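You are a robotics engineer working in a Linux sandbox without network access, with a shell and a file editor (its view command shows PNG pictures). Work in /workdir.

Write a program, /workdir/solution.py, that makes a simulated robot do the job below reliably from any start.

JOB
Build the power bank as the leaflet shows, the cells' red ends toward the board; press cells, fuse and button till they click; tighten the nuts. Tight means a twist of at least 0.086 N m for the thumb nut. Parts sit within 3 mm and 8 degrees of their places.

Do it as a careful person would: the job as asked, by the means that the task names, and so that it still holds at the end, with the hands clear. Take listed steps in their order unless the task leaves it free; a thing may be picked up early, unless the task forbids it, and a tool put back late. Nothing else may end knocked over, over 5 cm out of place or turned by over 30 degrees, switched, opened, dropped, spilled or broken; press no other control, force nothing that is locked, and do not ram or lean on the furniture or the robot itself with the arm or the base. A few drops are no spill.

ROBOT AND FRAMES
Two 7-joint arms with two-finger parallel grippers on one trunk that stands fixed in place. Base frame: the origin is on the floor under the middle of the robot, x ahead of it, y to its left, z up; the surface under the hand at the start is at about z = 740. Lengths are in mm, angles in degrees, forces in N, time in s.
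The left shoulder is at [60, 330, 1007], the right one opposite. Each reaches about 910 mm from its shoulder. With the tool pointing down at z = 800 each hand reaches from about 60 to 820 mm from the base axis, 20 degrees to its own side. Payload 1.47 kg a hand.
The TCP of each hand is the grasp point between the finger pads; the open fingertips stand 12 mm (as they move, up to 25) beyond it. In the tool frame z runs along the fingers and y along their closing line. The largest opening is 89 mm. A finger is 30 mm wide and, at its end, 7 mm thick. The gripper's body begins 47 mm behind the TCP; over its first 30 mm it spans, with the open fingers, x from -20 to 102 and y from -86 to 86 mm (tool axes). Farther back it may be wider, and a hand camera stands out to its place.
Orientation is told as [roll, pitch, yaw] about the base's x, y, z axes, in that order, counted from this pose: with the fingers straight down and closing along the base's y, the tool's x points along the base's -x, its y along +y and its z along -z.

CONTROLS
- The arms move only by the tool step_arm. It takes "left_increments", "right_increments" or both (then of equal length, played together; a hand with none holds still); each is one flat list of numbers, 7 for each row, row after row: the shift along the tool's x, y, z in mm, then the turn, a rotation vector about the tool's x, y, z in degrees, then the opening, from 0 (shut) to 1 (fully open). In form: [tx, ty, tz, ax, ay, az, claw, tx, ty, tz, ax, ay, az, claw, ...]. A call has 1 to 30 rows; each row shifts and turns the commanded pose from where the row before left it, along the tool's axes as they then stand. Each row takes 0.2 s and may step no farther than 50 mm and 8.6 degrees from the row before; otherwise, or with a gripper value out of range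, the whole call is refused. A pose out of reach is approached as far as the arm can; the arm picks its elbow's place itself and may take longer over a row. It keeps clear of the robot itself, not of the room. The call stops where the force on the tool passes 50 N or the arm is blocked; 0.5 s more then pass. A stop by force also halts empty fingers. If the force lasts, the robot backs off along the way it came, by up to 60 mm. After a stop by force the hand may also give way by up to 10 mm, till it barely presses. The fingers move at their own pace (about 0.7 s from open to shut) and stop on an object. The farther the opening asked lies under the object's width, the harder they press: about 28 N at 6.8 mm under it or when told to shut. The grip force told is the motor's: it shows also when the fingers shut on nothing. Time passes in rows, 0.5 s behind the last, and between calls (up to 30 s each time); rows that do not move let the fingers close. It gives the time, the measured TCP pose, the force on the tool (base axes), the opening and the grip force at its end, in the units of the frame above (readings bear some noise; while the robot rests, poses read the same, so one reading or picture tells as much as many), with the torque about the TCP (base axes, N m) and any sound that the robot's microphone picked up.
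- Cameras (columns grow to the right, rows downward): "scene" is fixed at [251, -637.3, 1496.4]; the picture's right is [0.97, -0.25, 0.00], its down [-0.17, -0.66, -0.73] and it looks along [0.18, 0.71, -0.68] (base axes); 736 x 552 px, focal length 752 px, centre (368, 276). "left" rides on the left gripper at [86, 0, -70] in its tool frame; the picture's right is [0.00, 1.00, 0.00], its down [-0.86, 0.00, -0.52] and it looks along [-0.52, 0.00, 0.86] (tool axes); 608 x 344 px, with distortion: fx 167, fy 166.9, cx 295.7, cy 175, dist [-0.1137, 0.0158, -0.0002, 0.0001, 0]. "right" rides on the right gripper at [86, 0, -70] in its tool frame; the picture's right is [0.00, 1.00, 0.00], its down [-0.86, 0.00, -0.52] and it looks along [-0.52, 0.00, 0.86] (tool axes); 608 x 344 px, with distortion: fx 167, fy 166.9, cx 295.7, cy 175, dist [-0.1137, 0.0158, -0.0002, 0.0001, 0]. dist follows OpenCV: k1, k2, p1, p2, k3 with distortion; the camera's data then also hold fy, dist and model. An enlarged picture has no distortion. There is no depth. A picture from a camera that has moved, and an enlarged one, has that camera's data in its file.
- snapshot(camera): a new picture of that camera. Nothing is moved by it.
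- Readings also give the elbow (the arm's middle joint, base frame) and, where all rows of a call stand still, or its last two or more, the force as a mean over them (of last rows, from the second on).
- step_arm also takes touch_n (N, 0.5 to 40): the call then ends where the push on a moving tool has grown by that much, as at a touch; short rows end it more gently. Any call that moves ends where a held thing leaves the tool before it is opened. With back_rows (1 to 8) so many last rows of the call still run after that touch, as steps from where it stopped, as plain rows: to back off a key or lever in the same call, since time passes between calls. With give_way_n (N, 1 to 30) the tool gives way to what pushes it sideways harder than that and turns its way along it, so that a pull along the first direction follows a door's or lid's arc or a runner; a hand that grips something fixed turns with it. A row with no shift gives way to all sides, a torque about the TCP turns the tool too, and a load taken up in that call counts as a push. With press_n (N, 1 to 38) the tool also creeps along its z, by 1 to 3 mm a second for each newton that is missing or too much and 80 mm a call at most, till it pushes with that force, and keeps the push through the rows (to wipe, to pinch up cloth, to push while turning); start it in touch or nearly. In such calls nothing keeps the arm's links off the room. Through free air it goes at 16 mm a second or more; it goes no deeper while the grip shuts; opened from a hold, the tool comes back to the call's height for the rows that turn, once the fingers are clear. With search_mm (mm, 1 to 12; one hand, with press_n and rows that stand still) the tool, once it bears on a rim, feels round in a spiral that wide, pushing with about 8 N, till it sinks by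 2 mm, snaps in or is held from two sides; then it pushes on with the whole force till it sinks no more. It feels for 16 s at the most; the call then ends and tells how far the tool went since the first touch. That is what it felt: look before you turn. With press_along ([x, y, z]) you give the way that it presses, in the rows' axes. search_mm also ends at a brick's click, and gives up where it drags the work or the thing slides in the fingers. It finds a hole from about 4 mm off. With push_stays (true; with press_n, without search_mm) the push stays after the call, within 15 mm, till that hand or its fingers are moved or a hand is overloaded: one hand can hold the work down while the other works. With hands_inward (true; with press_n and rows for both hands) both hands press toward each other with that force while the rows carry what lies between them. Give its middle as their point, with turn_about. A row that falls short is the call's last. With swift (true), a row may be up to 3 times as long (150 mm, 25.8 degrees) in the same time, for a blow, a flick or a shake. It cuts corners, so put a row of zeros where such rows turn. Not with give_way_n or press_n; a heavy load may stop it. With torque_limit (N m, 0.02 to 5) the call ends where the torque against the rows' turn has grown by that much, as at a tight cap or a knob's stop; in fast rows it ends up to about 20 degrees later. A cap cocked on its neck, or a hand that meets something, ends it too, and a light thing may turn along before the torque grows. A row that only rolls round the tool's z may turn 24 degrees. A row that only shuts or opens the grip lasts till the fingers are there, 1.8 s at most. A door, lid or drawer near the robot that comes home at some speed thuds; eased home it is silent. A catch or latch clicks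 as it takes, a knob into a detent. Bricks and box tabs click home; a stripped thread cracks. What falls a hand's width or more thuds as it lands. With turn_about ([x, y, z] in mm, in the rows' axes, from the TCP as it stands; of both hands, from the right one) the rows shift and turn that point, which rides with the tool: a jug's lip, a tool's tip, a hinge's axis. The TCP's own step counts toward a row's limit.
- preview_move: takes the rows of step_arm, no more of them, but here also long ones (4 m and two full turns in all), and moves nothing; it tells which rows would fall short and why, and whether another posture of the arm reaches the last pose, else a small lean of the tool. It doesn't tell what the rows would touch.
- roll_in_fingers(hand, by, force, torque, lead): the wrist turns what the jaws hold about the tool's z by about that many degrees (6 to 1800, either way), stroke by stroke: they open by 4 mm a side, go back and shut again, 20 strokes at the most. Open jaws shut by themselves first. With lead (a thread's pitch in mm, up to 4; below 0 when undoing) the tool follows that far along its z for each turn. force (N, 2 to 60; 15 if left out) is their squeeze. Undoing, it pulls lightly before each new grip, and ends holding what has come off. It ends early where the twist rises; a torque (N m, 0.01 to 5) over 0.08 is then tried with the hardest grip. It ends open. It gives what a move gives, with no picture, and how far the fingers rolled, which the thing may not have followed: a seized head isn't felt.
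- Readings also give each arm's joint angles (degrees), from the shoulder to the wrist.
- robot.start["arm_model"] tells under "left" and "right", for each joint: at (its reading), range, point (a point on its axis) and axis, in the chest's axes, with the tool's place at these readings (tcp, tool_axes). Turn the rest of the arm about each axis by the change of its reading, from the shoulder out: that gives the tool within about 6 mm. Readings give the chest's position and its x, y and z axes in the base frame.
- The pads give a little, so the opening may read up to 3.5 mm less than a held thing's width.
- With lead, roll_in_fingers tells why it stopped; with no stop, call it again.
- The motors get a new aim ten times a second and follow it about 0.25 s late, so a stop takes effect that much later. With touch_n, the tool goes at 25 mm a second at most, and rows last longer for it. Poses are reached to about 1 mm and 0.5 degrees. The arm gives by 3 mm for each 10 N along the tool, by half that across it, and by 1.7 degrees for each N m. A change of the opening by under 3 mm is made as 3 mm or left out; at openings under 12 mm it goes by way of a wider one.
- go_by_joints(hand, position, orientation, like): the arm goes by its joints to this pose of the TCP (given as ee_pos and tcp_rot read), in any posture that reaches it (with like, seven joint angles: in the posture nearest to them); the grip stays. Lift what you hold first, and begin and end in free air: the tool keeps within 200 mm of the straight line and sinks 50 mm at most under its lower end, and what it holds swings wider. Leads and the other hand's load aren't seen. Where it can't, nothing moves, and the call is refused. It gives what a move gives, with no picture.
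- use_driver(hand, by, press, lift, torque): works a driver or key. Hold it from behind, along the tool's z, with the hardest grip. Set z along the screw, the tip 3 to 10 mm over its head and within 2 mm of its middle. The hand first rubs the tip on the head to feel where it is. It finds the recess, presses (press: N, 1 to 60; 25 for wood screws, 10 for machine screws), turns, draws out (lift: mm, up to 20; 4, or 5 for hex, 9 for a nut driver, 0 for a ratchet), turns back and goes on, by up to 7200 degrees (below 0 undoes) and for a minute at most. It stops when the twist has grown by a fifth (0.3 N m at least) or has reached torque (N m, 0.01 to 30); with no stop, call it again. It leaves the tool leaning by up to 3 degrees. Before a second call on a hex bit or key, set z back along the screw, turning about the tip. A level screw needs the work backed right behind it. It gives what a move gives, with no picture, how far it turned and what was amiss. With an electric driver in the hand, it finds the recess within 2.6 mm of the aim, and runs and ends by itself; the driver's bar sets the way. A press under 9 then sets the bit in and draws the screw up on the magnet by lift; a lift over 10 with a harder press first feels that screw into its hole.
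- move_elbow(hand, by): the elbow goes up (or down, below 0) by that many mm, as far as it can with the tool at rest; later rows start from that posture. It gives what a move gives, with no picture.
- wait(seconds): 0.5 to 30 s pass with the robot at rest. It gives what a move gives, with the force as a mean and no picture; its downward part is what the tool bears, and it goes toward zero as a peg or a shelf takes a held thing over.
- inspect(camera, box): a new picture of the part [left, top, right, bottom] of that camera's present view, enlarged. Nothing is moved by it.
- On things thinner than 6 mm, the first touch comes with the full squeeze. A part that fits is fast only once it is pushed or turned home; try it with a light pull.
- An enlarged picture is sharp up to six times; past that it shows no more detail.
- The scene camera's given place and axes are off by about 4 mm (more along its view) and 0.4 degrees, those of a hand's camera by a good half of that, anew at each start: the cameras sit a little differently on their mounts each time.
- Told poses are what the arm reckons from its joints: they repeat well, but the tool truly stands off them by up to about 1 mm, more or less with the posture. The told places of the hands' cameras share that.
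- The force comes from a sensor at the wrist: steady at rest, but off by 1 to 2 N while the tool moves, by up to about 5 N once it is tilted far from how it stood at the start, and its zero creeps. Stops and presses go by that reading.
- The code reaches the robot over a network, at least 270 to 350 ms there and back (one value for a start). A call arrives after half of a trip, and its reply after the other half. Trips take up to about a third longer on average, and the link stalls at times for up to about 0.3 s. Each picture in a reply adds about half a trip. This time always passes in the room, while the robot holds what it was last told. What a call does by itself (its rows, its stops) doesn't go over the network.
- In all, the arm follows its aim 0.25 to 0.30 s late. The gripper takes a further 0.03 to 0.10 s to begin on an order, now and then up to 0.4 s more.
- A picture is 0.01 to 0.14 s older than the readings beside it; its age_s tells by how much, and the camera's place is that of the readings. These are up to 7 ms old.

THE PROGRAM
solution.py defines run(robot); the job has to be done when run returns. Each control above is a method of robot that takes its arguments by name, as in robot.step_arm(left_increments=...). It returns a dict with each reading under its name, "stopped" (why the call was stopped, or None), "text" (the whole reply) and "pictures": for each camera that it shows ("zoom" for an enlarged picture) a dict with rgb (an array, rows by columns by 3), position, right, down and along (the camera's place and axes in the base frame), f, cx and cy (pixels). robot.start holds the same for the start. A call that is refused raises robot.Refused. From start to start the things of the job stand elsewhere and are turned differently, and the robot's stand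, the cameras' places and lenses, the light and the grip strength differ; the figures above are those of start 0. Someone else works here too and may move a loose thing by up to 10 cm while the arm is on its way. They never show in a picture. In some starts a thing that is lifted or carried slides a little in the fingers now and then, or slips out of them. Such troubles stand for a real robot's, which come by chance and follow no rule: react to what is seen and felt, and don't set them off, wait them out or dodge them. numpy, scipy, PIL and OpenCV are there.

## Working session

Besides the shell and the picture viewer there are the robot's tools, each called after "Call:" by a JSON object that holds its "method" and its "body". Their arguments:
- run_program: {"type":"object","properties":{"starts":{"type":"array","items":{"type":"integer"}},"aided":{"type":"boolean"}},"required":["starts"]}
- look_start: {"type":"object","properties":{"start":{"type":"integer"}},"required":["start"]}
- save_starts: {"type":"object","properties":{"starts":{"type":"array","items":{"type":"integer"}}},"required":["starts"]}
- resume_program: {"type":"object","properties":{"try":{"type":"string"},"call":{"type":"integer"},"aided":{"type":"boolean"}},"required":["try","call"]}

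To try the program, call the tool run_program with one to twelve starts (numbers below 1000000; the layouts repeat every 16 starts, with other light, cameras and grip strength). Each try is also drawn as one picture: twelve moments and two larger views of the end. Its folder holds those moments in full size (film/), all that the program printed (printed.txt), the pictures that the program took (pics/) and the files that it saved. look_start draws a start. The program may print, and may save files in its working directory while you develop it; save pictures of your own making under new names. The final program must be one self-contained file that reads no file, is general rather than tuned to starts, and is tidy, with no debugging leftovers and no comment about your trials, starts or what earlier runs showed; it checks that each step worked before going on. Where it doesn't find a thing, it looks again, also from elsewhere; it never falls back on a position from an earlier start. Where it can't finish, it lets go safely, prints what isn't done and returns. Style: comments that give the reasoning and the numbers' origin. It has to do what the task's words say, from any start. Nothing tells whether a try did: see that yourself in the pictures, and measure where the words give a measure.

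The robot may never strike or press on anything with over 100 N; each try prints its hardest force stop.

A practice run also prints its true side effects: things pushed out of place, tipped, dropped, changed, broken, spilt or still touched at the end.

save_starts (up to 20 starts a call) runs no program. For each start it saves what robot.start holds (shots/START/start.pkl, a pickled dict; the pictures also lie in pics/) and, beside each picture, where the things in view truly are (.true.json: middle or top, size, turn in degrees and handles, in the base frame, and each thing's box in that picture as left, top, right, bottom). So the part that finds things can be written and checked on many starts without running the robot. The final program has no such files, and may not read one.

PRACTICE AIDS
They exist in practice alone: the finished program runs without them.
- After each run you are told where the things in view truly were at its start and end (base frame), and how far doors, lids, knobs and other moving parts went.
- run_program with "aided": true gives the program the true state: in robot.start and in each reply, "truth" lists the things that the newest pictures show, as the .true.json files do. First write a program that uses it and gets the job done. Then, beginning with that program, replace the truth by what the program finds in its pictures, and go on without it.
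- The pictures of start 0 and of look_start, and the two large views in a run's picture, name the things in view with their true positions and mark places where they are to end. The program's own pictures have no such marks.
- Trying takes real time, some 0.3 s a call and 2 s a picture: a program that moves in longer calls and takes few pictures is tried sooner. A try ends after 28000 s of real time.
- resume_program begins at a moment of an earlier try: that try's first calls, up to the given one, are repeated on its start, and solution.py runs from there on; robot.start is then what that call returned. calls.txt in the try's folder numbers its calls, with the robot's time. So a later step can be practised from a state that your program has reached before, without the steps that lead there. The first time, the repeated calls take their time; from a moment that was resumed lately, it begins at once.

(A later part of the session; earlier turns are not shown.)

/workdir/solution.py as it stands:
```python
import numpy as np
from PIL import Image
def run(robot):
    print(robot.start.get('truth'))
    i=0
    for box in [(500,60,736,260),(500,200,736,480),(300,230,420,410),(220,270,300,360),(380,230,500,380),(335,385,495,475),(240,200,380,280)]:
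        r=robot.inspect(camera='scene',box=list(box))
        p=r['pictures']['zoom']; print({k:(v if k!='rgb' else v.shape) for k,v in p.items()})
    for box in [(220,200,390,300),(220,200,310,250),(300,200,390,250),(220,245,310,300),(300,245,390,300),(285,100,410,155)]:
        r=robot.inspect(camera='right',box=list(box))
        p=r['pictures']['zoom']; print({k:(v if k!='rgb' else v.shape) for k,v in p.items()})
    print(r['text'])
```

View /workdir/pics/all0.png

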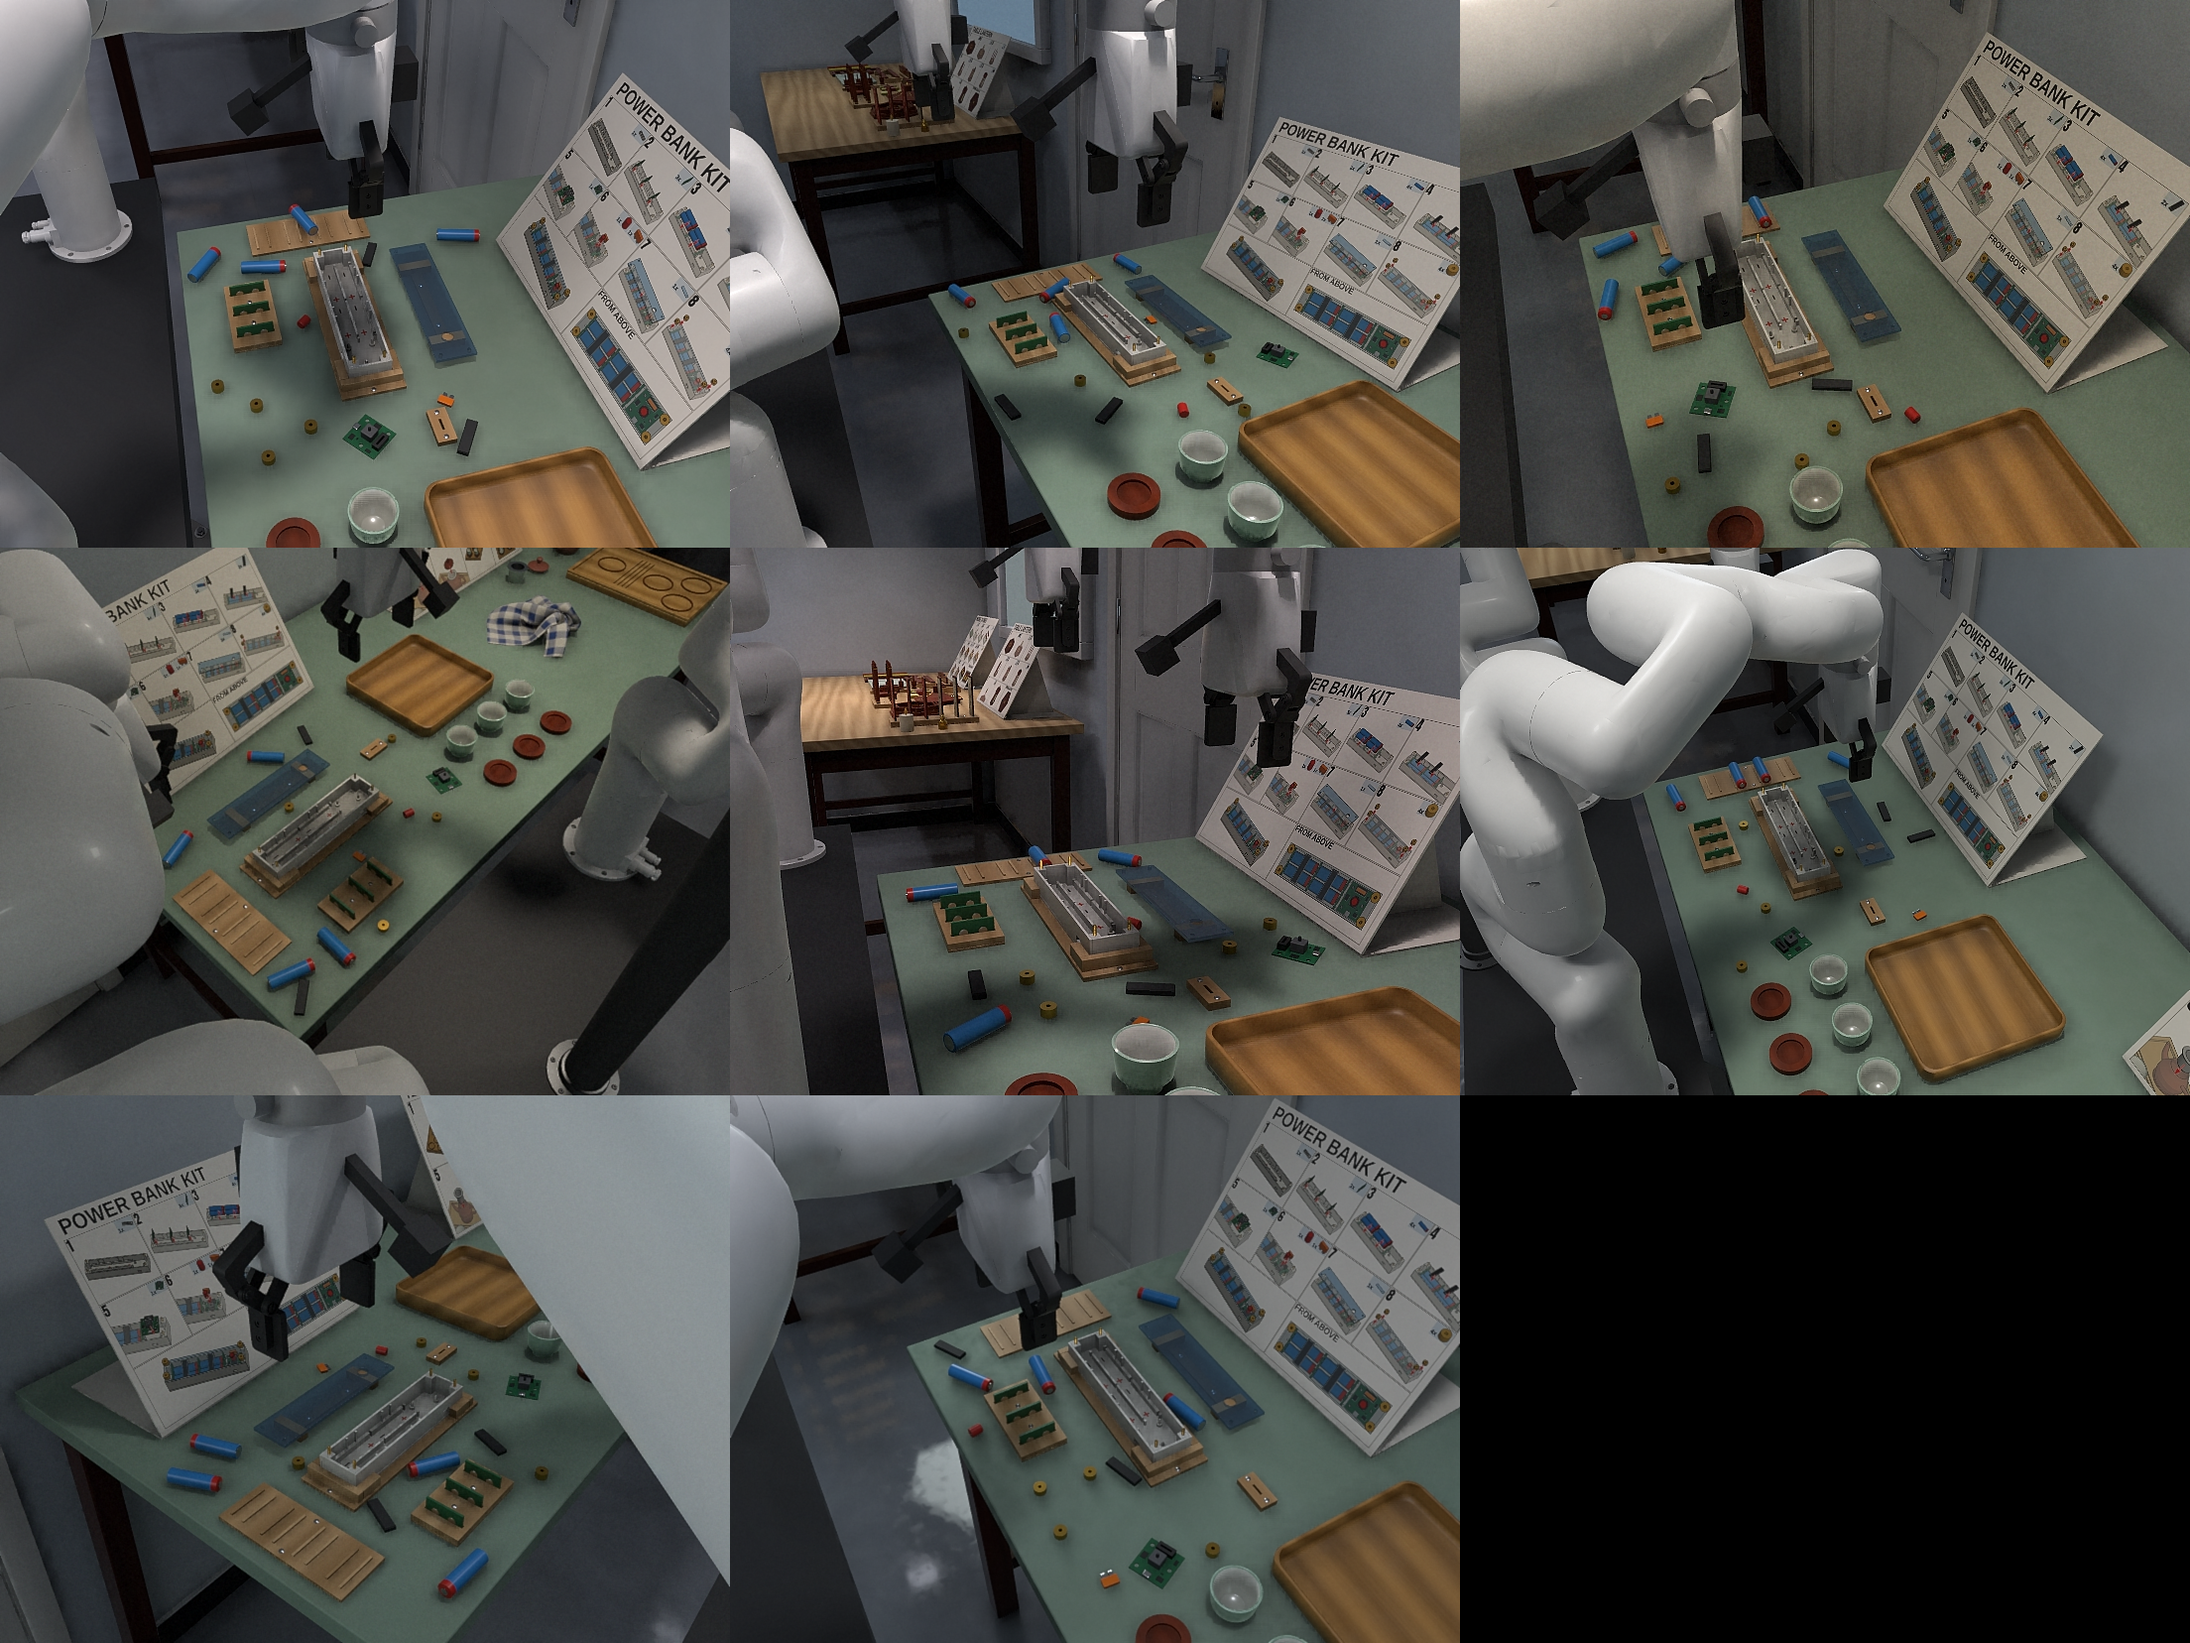

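View /workdir/pics/all1.png

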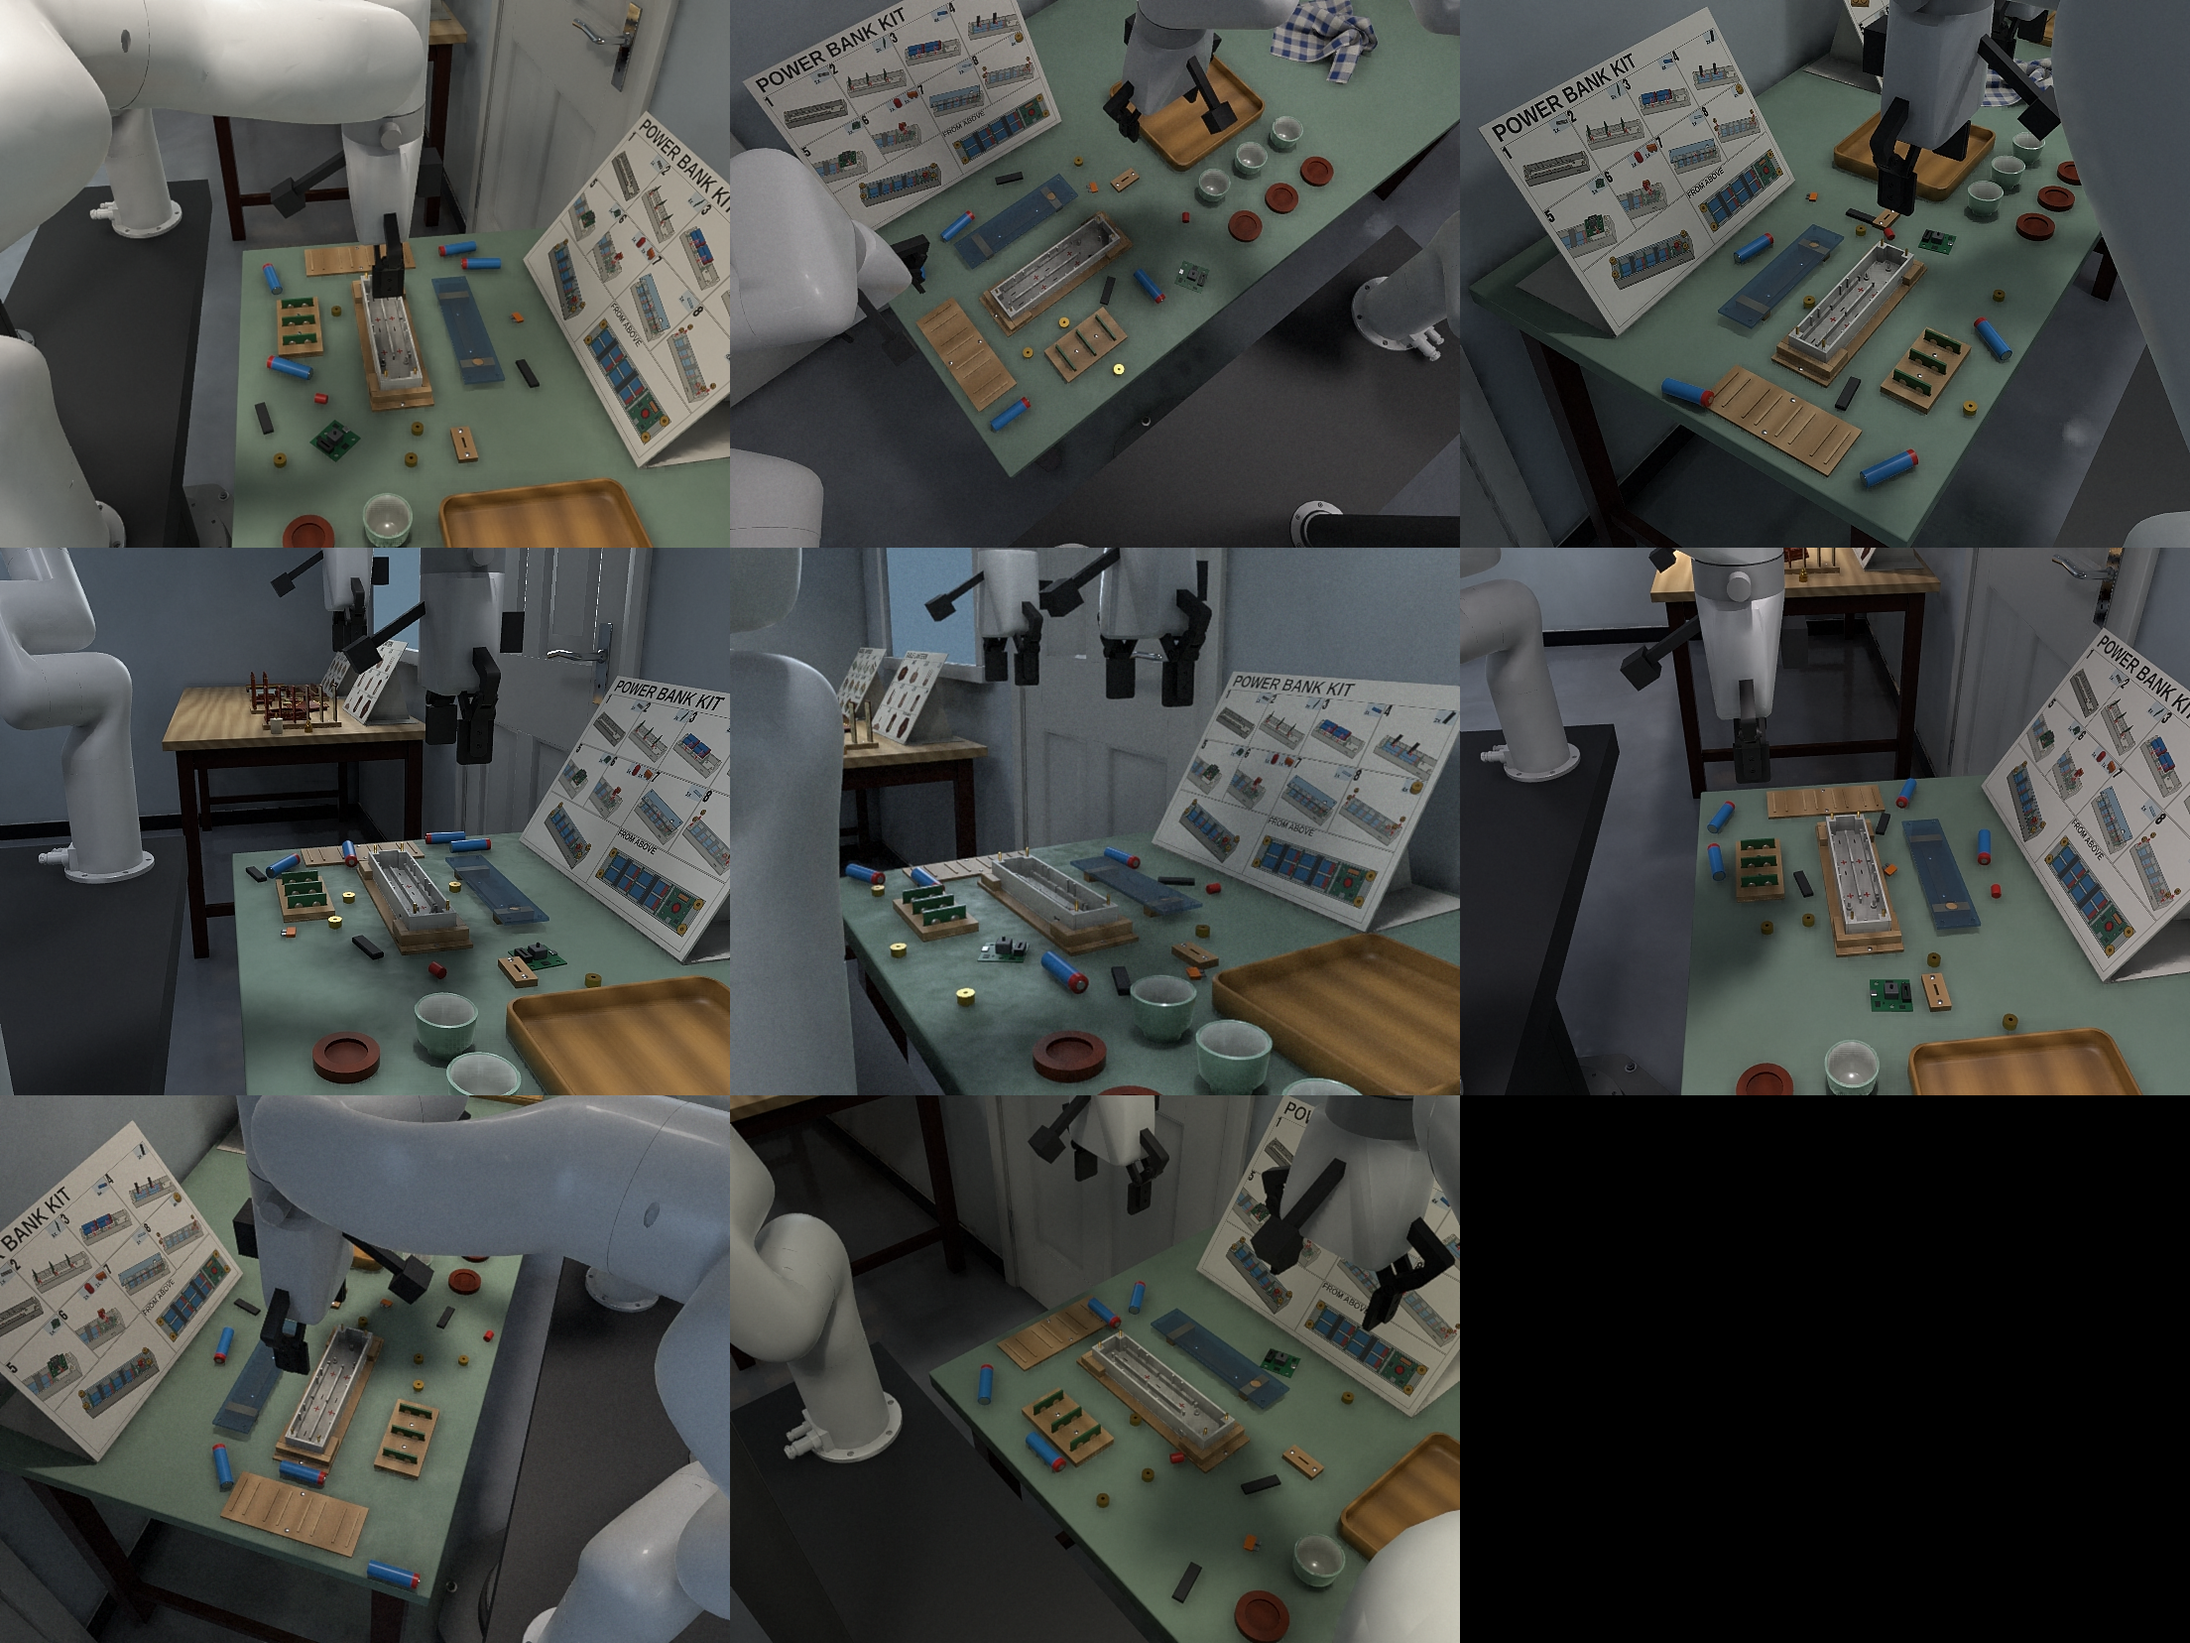

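```bash
cd /workdir; ls runs/003_start0 runs/003_start0/pics; head -c 1500 runs/003_start0/printed.txt; cat runs/003_start0/calls.txt; python3 -c "
import json,pickle
for s in range(16):
    d=pickle.load(open(f'shots/{s}/start.pkl','rb'))
    T={}
    for c in ['scene','left','right']:
        for t in json.load(open(f'shots/{s}/pics/000_{c}.true.json'))['things']:
            T[(t['name'],tuple(t['centre']))]=t
    print(s,d['left_ee_pos'],d['right_ee_pos'],d['chest position'],d['pictures']['scene']['position'])
    print('   ','; '.join(f\"{n.split()[-1]} {[int(v) for v in c]} {t['yaw']:.0f}/{t['tilt']}\" for (n,c),t in sorted(T.items())))
"
```

```text
runs/003_start0:
calls.txt
film
film.png
pics
printed.txt
solution.py

runs/003_start0/pics:
000_left.json
000_left.png
000_right.json
000_right.png
000_scene.json
000_scene.png
001_zoom.json
001_zoom.png
002_zoom.json
002_zoom.png
003_zoom.json
003_zoom.png
004_zoom.json
004_zoom.png
005_zoom.json
005_zoom.png
006_zoom.json
006_zoom.png
007_zoom.json
007_zoom.png
008_zoom.json
008_zoom.png
009_zoom.json
009_zoom.png
010_zoom.json
010_zoom.png
011_zoom.json
011_zoom.png
012_zoom.json
012_zoom.png
014_zoom.json
014_zoom.png
[{'name': 'contact plate', 'centre': [278.0, 135.0, 755.0], 'size': [3.0, 49.0, 24.0], 'yaw': -90.0, 'tilt': 0, 'foot_top_z': [743.0, 767.0]}, {'name': 'contact plate', 'centre': [278.0, 95.0, 755.0], 'size': [3.0, 49.0, 24.0], 'yaw': -90.0, 'tilt': 0, 'foot_top_z': [743.0, 767.0]}, {'name': 'contact plate', 'centre': [278.0, 55.0, 755.0], 'size': [3.0, 49.0, 24.0], 'yaw': -90.0, 'tilt': 0, 'foot_top_z': [743.0, 767.0]}, {'name': 'cell clamp', 'centre': [468.0, 178.0, 744.0], 'size': [14.0, 49.0, 8.0], 'yaw': 154.0, 'tilt': 0, 'foot_top_z': [740.0, 747.0]}, {'name': 'cell clamp', 'centre': [498.0, -167.0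, 744.0], 'size': [14.0, 49.0, 8.0], 'yaw': 146.0, 'tilt': 0, 'foot_top_z': [740.0, 747.0]}, {'name': 'circuit board', 'centre': [386.0, -135.0, 750.0], 'size': [45.0, 47.0, 20.0], 'yaw': -142.0, 'tilt': 0, 'foot_top_z': [740.0, 759.0]}, {'name': 'clear cover', 'centre': [523.0, 55.0, 756.0], 'size': [224.0, 56.0, 5.0], 'yaw': -90.0, 'tilt': 0, 'foot_top_z': [754.0, 759.0]}, {'name': 'blue cell', 'centre': [610.0, 182.0, 749.0], 'size': [65.0, 18.0, 18.0], 'yaw': -16.0, 'tilt': 0, 'foot_top_z': [740.0, 758.0]}, {'name': 'blue cell', 'centre': [385.0, 272.0, 754.0], 'size': [65.0, 18.0, 18.0], 'yaw': 108.0, 'tilt': 3, 'foot_top_z': [745.0, 764.0]}, {'name': 'blue cell', 'centre': [224.0, 212.0, 749.0], 'size': [65.0, 18.0, 18.0], 'yaw': 52.0, 'tilt': 0, 'foot_top_z': [740.0, 758.0]}, {'name': 'blue cell', 'centre': [308.0, 184.0, 749.0], 'size': [65.0, 18.0, 18.0], 'yaw': -11.01 0.2 s inspect
2 0.7 s inspect
3 1.1 s inspect
4 1.5 s inspect
5 2.0 s inspect
6 2.4 s inspect
7 2.9 s inspect
8 3.3 s inspect
9 3.8 s inspect
10 4.2 s inspect
11 4.6 s inspect
12 5.0 s inspect
13 5.5 s inspect
0 [388.4, 251.8, 1070.5] [386.3, -64.8, 1074.6] [0.1, 0.1, 1007.0] [ 251.  -637.3 1496.4]
    cell [224, 212, 749] 52/0; cell [308, 184, 749] -11/0; cell [385, 272, 754] 108/3; cell [610, 182, 749] -16/0; clamp [468, 178, 744] 154/0; clamp [498, -167, 744] 146/0; board [386, -135, 750] -142/0; cover [523, 55, 756] -90/0; plate [278, 55, 755] -90/0; plate [278, 95, 755] -90/0; plate [278, 135, 755] -90/0; fuse [493, -107, 743] -41/90; cap [345, 64, 747] 132/90; nut [262, -61, 745] -178/0; nut [264, -138, 745] -120/0; nut [320, -108, 745] 75/0
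1 [375.0, 112.9, 1067.7] [446.9, -329.5, 1060.1] [-0.0, 0.1, 1007.1] [ 164.  -828.4 1270.1]
    cell [384, 110, 749] -78/0; cell [490, -55, 749] 80/0; cell [530, 53, 751] -154/24; cell [693, 91, 749] 99/0; clamp [355, -194, 744] 7/0; clamp [468, -260, 744] 123/0; board [747, -258, 750] 26/0; cover [673, -95, 756] -90/0; plate [428, -95, 755] -90/0; plate [428, -55, 755] -90/0; plate [428, -15, 755] -90/0; fuse [630, -92, 743] 87/90; cap [550, -305, 746] -113/90; nut [355, 0, 745] -25/0; nut [620, -340, 745] -78/0; nut [649, -225, 745] 90/0
2 [436.4, 153.2, 1007.1] [384.4, -257.6, 1061.2] [-0.0, -0.1, 1007.2] [ 302.1 -701.9 1444.5]
    cell [309, 95, 749] -108/0; cell [338, 211, 749] 18/0; cell [417, 144, 749] 33/0; cell [559, 205, 754] -90/6; clamp [368, -191, 744] 167/0; clamp [538, -150, 744] -114/0; board [397, -118, 750] -30/0; cover [623, 5, 756] -90/0; plate [378, 5, 755] -90/0; plate [378, 45, 755] -90/0; plate [378, 85, 755] -90/0; fuse [325, -124, 743] 0/90; cap [608, -229, 746] -78/90; nut [326, -221, 745] -25/0; nut [465, -243, 745] 91/0; nut [515, -213, 745] -137/0
3 [399.6, 234.0, 1034.3] [369.0, -131.5, 1093.5] [-0.1, 0.0, 1006.8] [ -96.8  383.7 1564.5]
    cell [242, 84, 749] 176/0; cell [258, 154, 749] -110/162; cell [545, 131, 749] -69/0; cell [597, -97, 749] 39/0; clamp [224, 167, 744] -142/0; clamp [591, -187, 744] 66/0; board [336, -274, 750] -107/0; cover [523, -45, 756] -90/0; plate [278, -45, 755] -90/0; plate [278, -5, 755] -90/0; plate [278, 35, 755] -90/0; fuse [329, -58, 743] -177/90; cap [329, -173, 746] -107/90; nut [217, 14, 745] -157/0; nut [290, -197, 745] 12/0; nut [481, -47, 745] -143/0
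4 [438.9, 147.6, 1060.0] [509.7, -224.8, 989.7] [0.1, 0.0, 1007.0] [ 141.5 -837.3 1129.3]
    cell [247, -236, 749] 27/0; cell [251, 93, 749] 178/0; cell [413, 155, 754] -90/6; cell [526, 130, 749] -51/0; clamp [262, -150, 744] -5/0; clamp [423, -218, 744] 65/0; board [612, -194, 750] 39/0; cover [523, -45, 756] -90/0; plate [278, -45, 755] -90/0; plate [278, -5, 755] -90/0; plate [278, 35, 755] -90/0; fuse [387, -269, 743] 38/90; cap [463, -77, 746] -58/90; nut [315, -225, 745] 150/0; nut [539, -169, 745] 121/0; nut [615, -131, 745] -92/0
5 [395.3, 241.2, 1052.6] [458.0, -65.9, 1004.2] [-0.0, -0.0, 1006.9] [ 132.2 -858.9 1643.8]
    cell [242, 238, 749] -84/0; cell [365, 255, 754] -90/6; cell [413, 255, 754] -90/6; cell [571, 230, 749] -60/0; clamp [588, 70, 744] 172/0; clamp [622, -13, 744] 92/0; board [334, -156, 750] 110/0; cover [523, 55, 756] -90/0; plate [278, 55, 755] -90/0; plate [278, 95, 755] -90/0; plate [278, 135, 755] -90/0; fuse [540, -174, 743] 12/90; cap [295, -29, 746] -42/90; nut [318, -80, 745] -86/0; nut [338, 121, 745] 88/0; nut [472, -1, 745] 137/0
6 [454.7, 251.3, 1080.8] [433.3, -161.0, 1029.6] [-0.0, -0.1, 1007.0] [ 117.8  608.8 1368.2]
    cell [368, 137, 749] 86/0; cell [488, 20, 749] 60/32; cell [692, 222, 749] -156/0; cell [720, 165, 749] 19/0; clamp [460, -66, 744] -110/0; clamp [488, 122, 744] -116/0; board [487, -201, 750] -157/0; cover [673, 5, 756] -90/0; plate [428, 5, 755] -90/0; plate [428, 45, 755] -90/0; plate [428, 85, 755] -90/0; fuse [736, -58, 743] 154/90; cap [696, -142, 746] 16/90; nut [555, -176, 745] -76/0; nut [619, 120, 745] 19/0; nut [663, -198, 745] 171/0
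7 [412.9, 209.9, 1024.0] [381.6, -85.0, 1057.9] [-0.1, 0.1, 1007.1] [ 198.6 -572.5 1491.4]
    cell [394, 145, 749] -58/0; cell [482, 103, 749] -97/0; cell [615, -48, 749] 101/0; cell [710, 165, 749] 127/0; clamp [391, 218, 744] 28/0; clamp [499, -91, 744] -163/0; board [468, -217, 750] -65/0; cover [673, 5, 756] -90/0; plate [428, 5, 755] -90/0; plate [428, 45, 755] -90/0; plate [428, 85, 755] -90/0; fuse [411, -209, 743] -6/90; cap [364, 57, 746] 10/90; nut [390, -132, 745] -65/0; nut [397, -66, 745] -114/0; nut [529, -236, 745] 119/0
8 [439.2, 146.5, 1066.1] [424.3, -186.8, 1004.6] [-0.0, 0.0, 1007.1] [ 341.4 -735.3 1424. ]
    cell [290, 112, 749] 103/0; cell [311, -90, 749] 151/0; cell [608, 154, 749] -173/0; cell [638, 108, 749] 174/0; clamp [275, -171, 744] 14/0; clamp [640, -138, 744] 7/0; board [364, -216, 750] 132/0; cover [573, -45, 756] -90/0; plate [328, -45, 755] -90/0; plate [328, -5, 755] -90/0; plate [328, 35, 755] -90/0; fuse [659, -25, 743] 105/90; cap [351, -150, 746] -21/90; nut [294, -241, 745] -77/0; nut [387, 22, 745] 96/0; nut [470, -215, 745] -114/0
9 [453.8, 296.6, 1026.6] [447.0, -119.4, 1054.2] [-0.0, -0.2, 1006.9] [ 127.8  236.3 1695. ]
    cell [313, 253, 749] -91/0; cell [340, -48, 749] 180/0; cell [615, 232, 749] -24/0; cell [630, 140, 749] -82/0; clamp [379, 10, 744] 36/0; clamp [655, 15, 744] -23/0; board [311, -118, 750] 119/0; cover [573, 55, 756] -90/0; plate [328, 55, 755] -90/0; plate [328, 95, 755] -90/0; plate [328, 135, 755] -90/0; fuse [548, -90, 743] -21/90; cap [400, -181, 746] -40/90; nut [263, 80, 745] -120/0; nut [374, 177, 745] 74/0; nut [378, 101, 745] -30/0
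10 [367.1, 135.4, 1090.1] [418.7, -197.8, 1064.9] [-0.1, -0.0, 1006.9] [ 142.3  638.4 1444.3]
    cell [330, -44, 749] -34/0; cell [343, 198, 749] -119/0; cell [595, 240, 752] -173/13; cell [698, -22, 749] -101/0; clamp [439, 131, 744] 9/0; clamp [610, -180, 744] 91/0; board [484, -192, 750] -79/0; cover [623, 5, 756] -90/0; plate [378, 5, 755] -90/0; plate [378, 45, 755] -90/0; plate [378, 85, 755] -90/0; fuse [705, -182, 743] -66/90; cap [549, -162, 746] 143/90; nut [306, 73, 745] -45/0; nut [357, -126, 745] 171/0; nut [590, -146, 745] 36/0
11 [423.7, 312.6, 1059.9] [457.5, -68.9, 986.4] [0.0, 0.1, 1007.0] [ 247.7 -689.1 1107.4]
    cell [312, 262, 749] 50/11; cell [413, 276, 754] -95/12; cell [582, 330, 749] 175/0; cell [609, 285, 749] 1/0; clamp [271, 249, 744] 18/0; clamp [382, -5, 744] 17/0; board [560, -64, 750] 97/0; cover [573, 105, 756] -90/0; plate [328, 105, 755] -90/0; plate [328, 145, 755] -90/0; plate [328, 185, 755] -90/0; fuse [298, 53, 743] 81/90; cap [442, -78, 746] -69/90; nut [356, 60, 745] 104/0; nut [533, 134, 745] 172/0; nut [589, -131, 745] 155/0
12 [433.8, 161.5, 1011.8] [435.8, -155.8, 1011.1] [0.1, -0.0, 1007.0] [  30.7 -761.8 1061.3]
    cell [242, 224, 749] -68/0; cell [303, 145, 752] -82/5; cell [335, -172, 749] -89/0; cell [582, 122, 749] -85/0; clamp [379, -205, 744] 156/0; clamp [598, 10, 744] -127/0; board [311, -84, 750] -124/0; cover [523, 5, 756] -90/0; plate [278, 5, 755] -90/0; plate [278, 45, 755] -90/0; plate [278, 85, 755] -90/0; fuse [452, -226, 743] -113/90; cap [617, -44, 746] 179/90; nut [214, -37, 745] 122/0; nut [237, -169, 745] 164/0; nut [242, 159, 745] -151/0
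13 [423.0, 187.6, 1037.7] [433.2, -162.9, 1038.0] [0.0, 0.1, 1006.9] [ 447.4 -748.6 1369.9]
    cell [368, 14, 749] 98/0; cell [374, 122, 749] 66/0; cell [671, 154, 749] -117/0; cell [755, 4, 749] -107/0; clamp [487, -41, 744] -167/0; clamp [620, 83, 744] 158/0; board [572, -241, 750] -96/0; cover [673, -45, 756] -90/0; plate [428, -45, 755] -90/0; plate [428, -5, 755] -90/0; plate [428, 35, 755] -90/0; fuse [609, -24, 745] 45/107; cap [744, -88, 746] -104/90; nut [434, -122, 745] 43/0; nut [632, -199, 745] -155/0; nut [693, -296, 745] 168/0
14 [401.2, 231.0, 1094.9] [442.6, -135.6, 1027.3] [0.2, -0.1, 1007.0] [ 220.9  625.7 1553.6]
    cell [288, 298, 749] -179/0; cell [448, 198, 749] 180/0; cell [558, 222, 749] -54/0; cell [655, 19, 749] 102/0; clamp [334, -158, 744] 172/0; clamp [659, -76, 744] 73/0; board [594, -170, 750] 49/0; cover [573, 55, 756] -90/0; plate [328, 55, 755] -90/0; plate [328, 95, 755] -90/0; plate [328, 135, 755] -90/0; fuse [439, -158, 743] -11/90; cap [257, -137, 746] -103/90; nut [284, -72, 745] 170/0; nut [338, -1, 745] -64/0; nut [352, -53, 745] 127/0
15 [410.8, 215.0, 1027.2] [374.6, -114.4, 1093.2] [0.1, -0.0, 1007.1] [ -86.5 -361.4 1467. ]
    cell [228, 125, 749] -89/0; cell [235, 277, 749] 53/0; cell [459, 283, 754] -93/9; cell [529, 284, 749] 39/0; clamp [242, -119, 744] -70/0; clamp [406, -83, 744] -111/0; board [596, 44, 750] 21/0; cover [523, 105, 756] -90/0; plate [278, 105, 755] -90/0; plate [278, 145, 755] -90/0; plate [278, 185, 755] -90/0; fuse [335, -133, 743] -154/90; cap [353, 12, 746] -26/90; nut [238, 22, 745] 31/0; nut [355, 94, 745] -93/0; nut [609, -63, 745] -70/0
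```

```bash
cd /workdir; cat > mont.py <<'E'
import sys
from PIL import Image
def mont(files,out,cols=2,scale=1.0):
    ims=[Image.open(f).convert('RGB') for f in files]
    if scale!=1: ims=[i.resize((int(i.width*scale),int(i.height*scale)),Image.LANCZOS) for i in ims]
    w=max(i.width for i in ims);h=max(i.height for i in ims)
    rows=(len(ims)+cols-1)//cols
    W=Image.new('RGB',(w*cols,h*rows))
    for k,i in enumerate(ims): W.paste(i,((k%cols)*w,(k//cols)*h))
    W.save(out)
if __name__=='__main__':
    mont(sys.argv[4:],sys.argv[1],int(sys.argv[2]),float(sys.argv[3]))
E
P=runs/003_start0/pics; python3 mont.py pics/m.png 2 1 $P/00[3-6]_zoom.png;  python3 mont.py pics/m2.png 2 1.3 $P/009_zoom.png $P/01[0124]_zoom.png
```

```text
(no output)
```

View /workdir/pics/m.png

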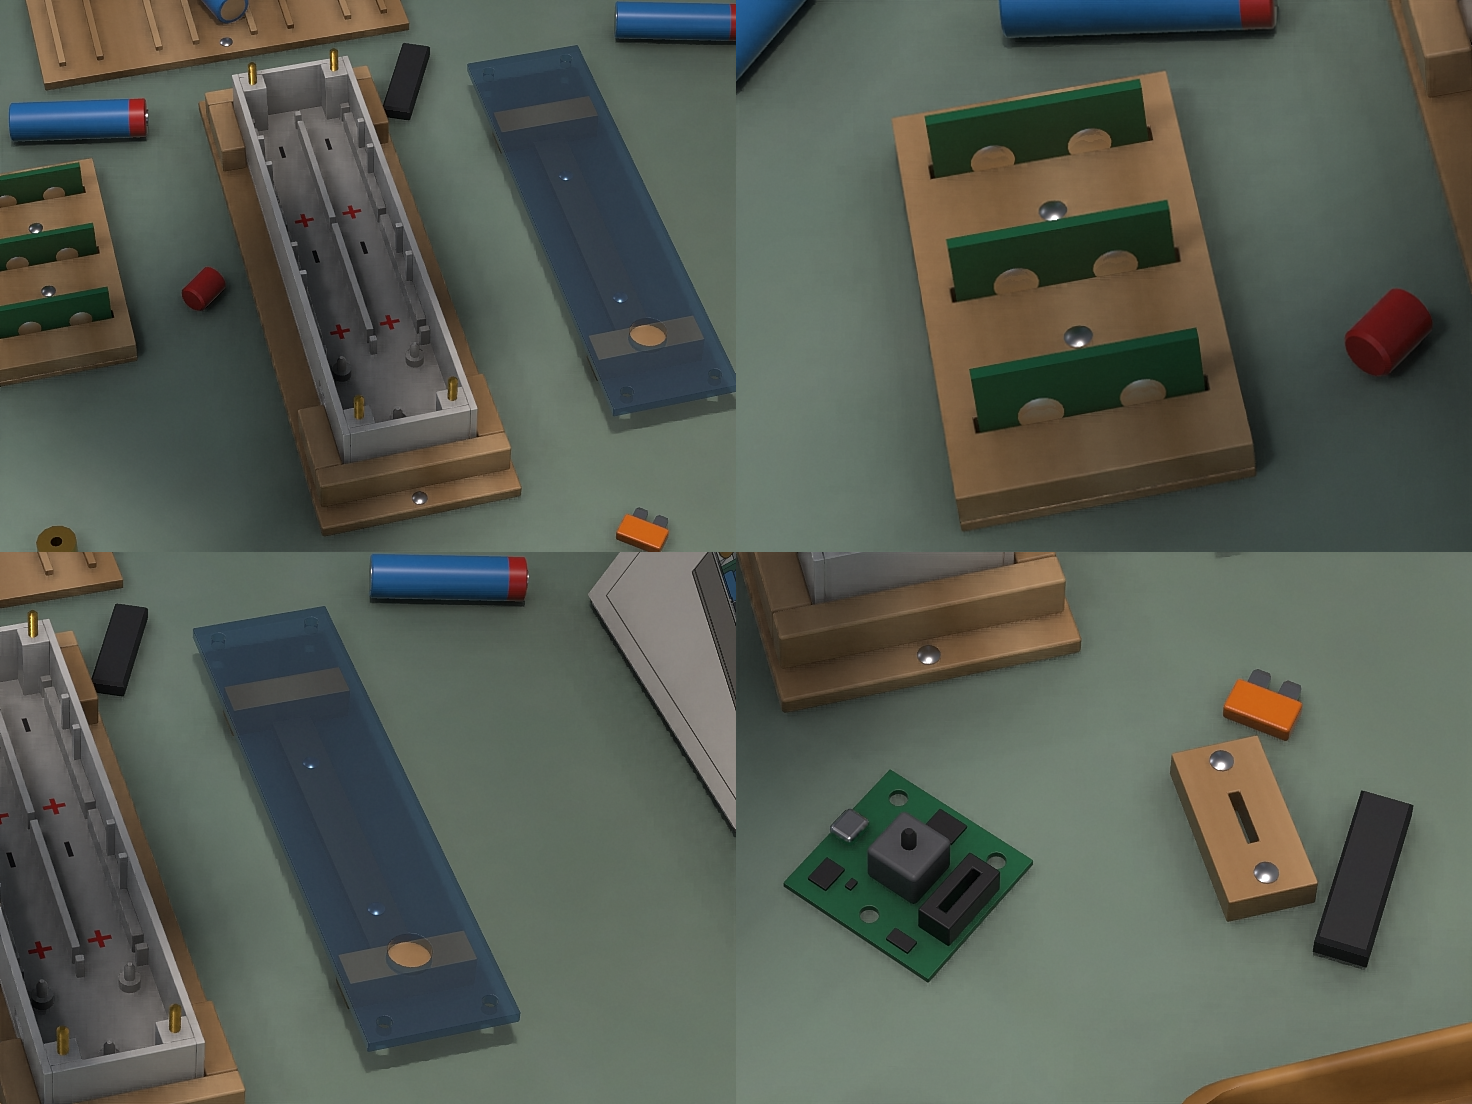

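View /workdir/pics/m2.png

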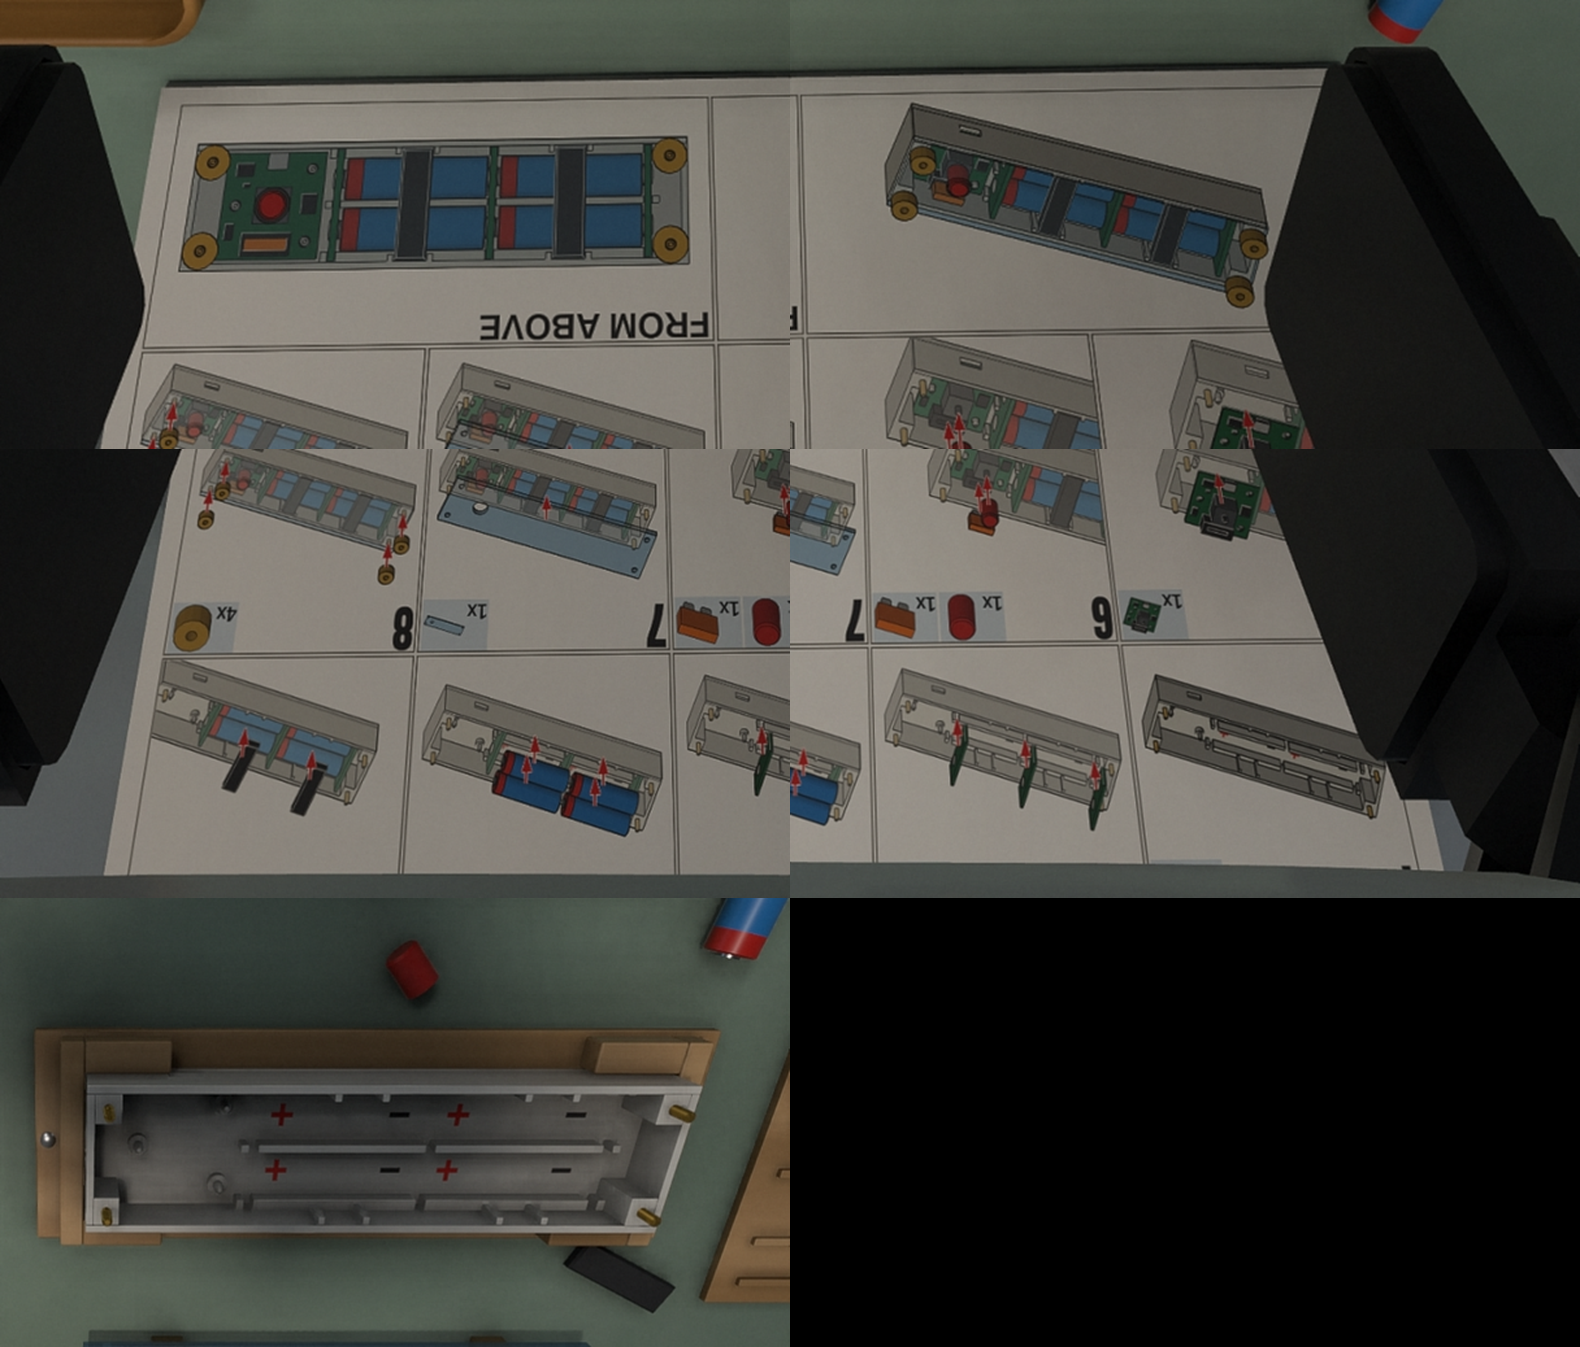

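```bash
cd /workdir; mkdir -p exp; cat > exp/base.py <<'E'
import numpy as np, pickle, time
from scipy.spatial.transform import Rotation as Rot
R0=np.diag([-1.,1,-1])
def rpy(r,p,y): return Rot.from_euler('xyz',[r,p,y],degrees=True).as_matrix()@R0
class B:
    def __init__(s,robot):
        s.r=robot; s.last=robot.start; s.claw={h:min(1,robot.start[h+'_gripper_width']/88.7) for h in('left','right')}; s.n=0; s.pics=[]
    def pose(s,h): return np.array(s.last[h+'_ee_pos'],float), rpy(*s.last[h+'_tcp_rot'])
    def upd(s,r):
        s.last={**s.last,**r}; return r
    def rows(s,h,p,R,claw=None,step=40,turn=8,hold=0):
        p0,Ra=s.pose(h)
        if claw is not None: s.claw[h]=claw
        rv=Rot.from_matrix(Ra.T@R).as_rotvec(degrees=True)
        n=max(1,int(np.ceil(max(np.linalg.norm(p-p0)/step,np.linalg.norm(rv)/turn))))
        out=[];Rc=Ra
        for i in range(n):
            out+=list(Rc.T@(p-p0)/n)+list(rv/n)+[s.claw[h]]
            Rc=Rc@Rot.from_rotvec(rv/n,degrees=True).as_matrix()
        out+=([0]*6+[s.claw[h]])*hold
        return [float(v) for v in out]
    def go(s,h,p,R=None,claw=None,step=40,turn=8,hold=0,**kw):
        if R is None: R=s.pose(h)[1]
        rows=s.rows(h,np.array(p,float),R,claw,step,turn,hold)
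        while rows:
            t=time.time()
            r=s.upd(s.r.step_arm(**{h+'_increments':rows[:210]},**kw)); rows=rows[210:]
            print(h,'go',np.round(p,1),'->',r[h+'_ee_pos'],r[h+'_tcp_rot'],'F',r[h+'_force'],'w',r[h+'_gripper_width'],r[h+'_grip_force'],r['stopped'],list(r['pictures']),'t',r['time'])
        return r
    def zoom(s,cam,box,tag=''):
        r=s.r.inspect(camera=cam,box=[float(b) for b in box]); p=dict(r['pictures']['zoom']); p['tag']=tag; p['cam']=cam
        p['state']={k:v for k,v in s.last.items() if k not in('pictures','text','truth','arm_model')}
        s.pics.append(p); return p
    def save(s): pickle.dump(s.pics,open('pics.pkl','wb'))
E
cat > exp/e1.py <<'E'
def run(robot):
    b=B(robot)
    r=b.go('left',[350,420,1050],rpy(0,0,0)); print(r['text']); print(r.keys())
    r=b.go('right',[423,55,900],rpy(0,0,0))
    r=b.go('right',[423,55,900],rpy(0,0,0))
    r=b.go('right',[423,55,900],rpy(0,0,0))
    print(robot.preview_move(right_increments=[0,0,50,0,0,0,1,0,0,0,0,0,90,1,0,0,0,0,0,90,1,0,0,0,0,0,90,1])['text'])
    for y in (-20,55,130):
        b.go('right',[490,y,850],rpy(0,0,0))
        b.zoom('right',[220,40,372,126],f'top{y}')
    for y in (-20,55,130):
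        b.go('right',[423,y,850],rpy(0,0,0))
        b.zoom('right',[235,130,357,200],f'obl{y}')
    for y in (-20,55,130):
        b.go('right',[423,y,850],rpy(0,0,90))
        b.zoom('right',[235,130,357,200],f'obl90{y}')
    for y in (130,55,-20):
        b.go('right',[423,y,850],rpy(0,0,0))
        b.go('right',[423,y,850],rpy(0,0,-90))
        b.zoom('right',[235,130,357,200],f'obl-90{y}')
    b.go('right',[560,-50,850],rpy(0,0,0))
    for c in (1,0.75,0.5,0.25,0.1,0):
        b.go('right',[600,-100,850],rpy(0,0,0),claw=c,hold=2)
        b.zoom('right',[200,170,392,300],f'fing{c}')
    r=b.go('right',[600,-100,775],rpy(0,0,0))
    for c in (0,0.1,0.2,0.3,0.5,0.75,1):
        b.go('right',[600,-100,772],rpy(0,0,0),claw=c,hold=2)
        r=b.go('right',[600,-100,745],rpy(0,0,0),step=1,touch_n=2)
        print(r['text'] if c==0 else '')
        print(b.upd(robot.wait(seconds=0.5))['right_force'],b.last['right_ee_pos'])
        b.go('right',[600,-100,772],rpy(0,0,0))
    b.save()
E
cat exp/base.py exp/e1.py > solution.py
```

```text
(no output)
```

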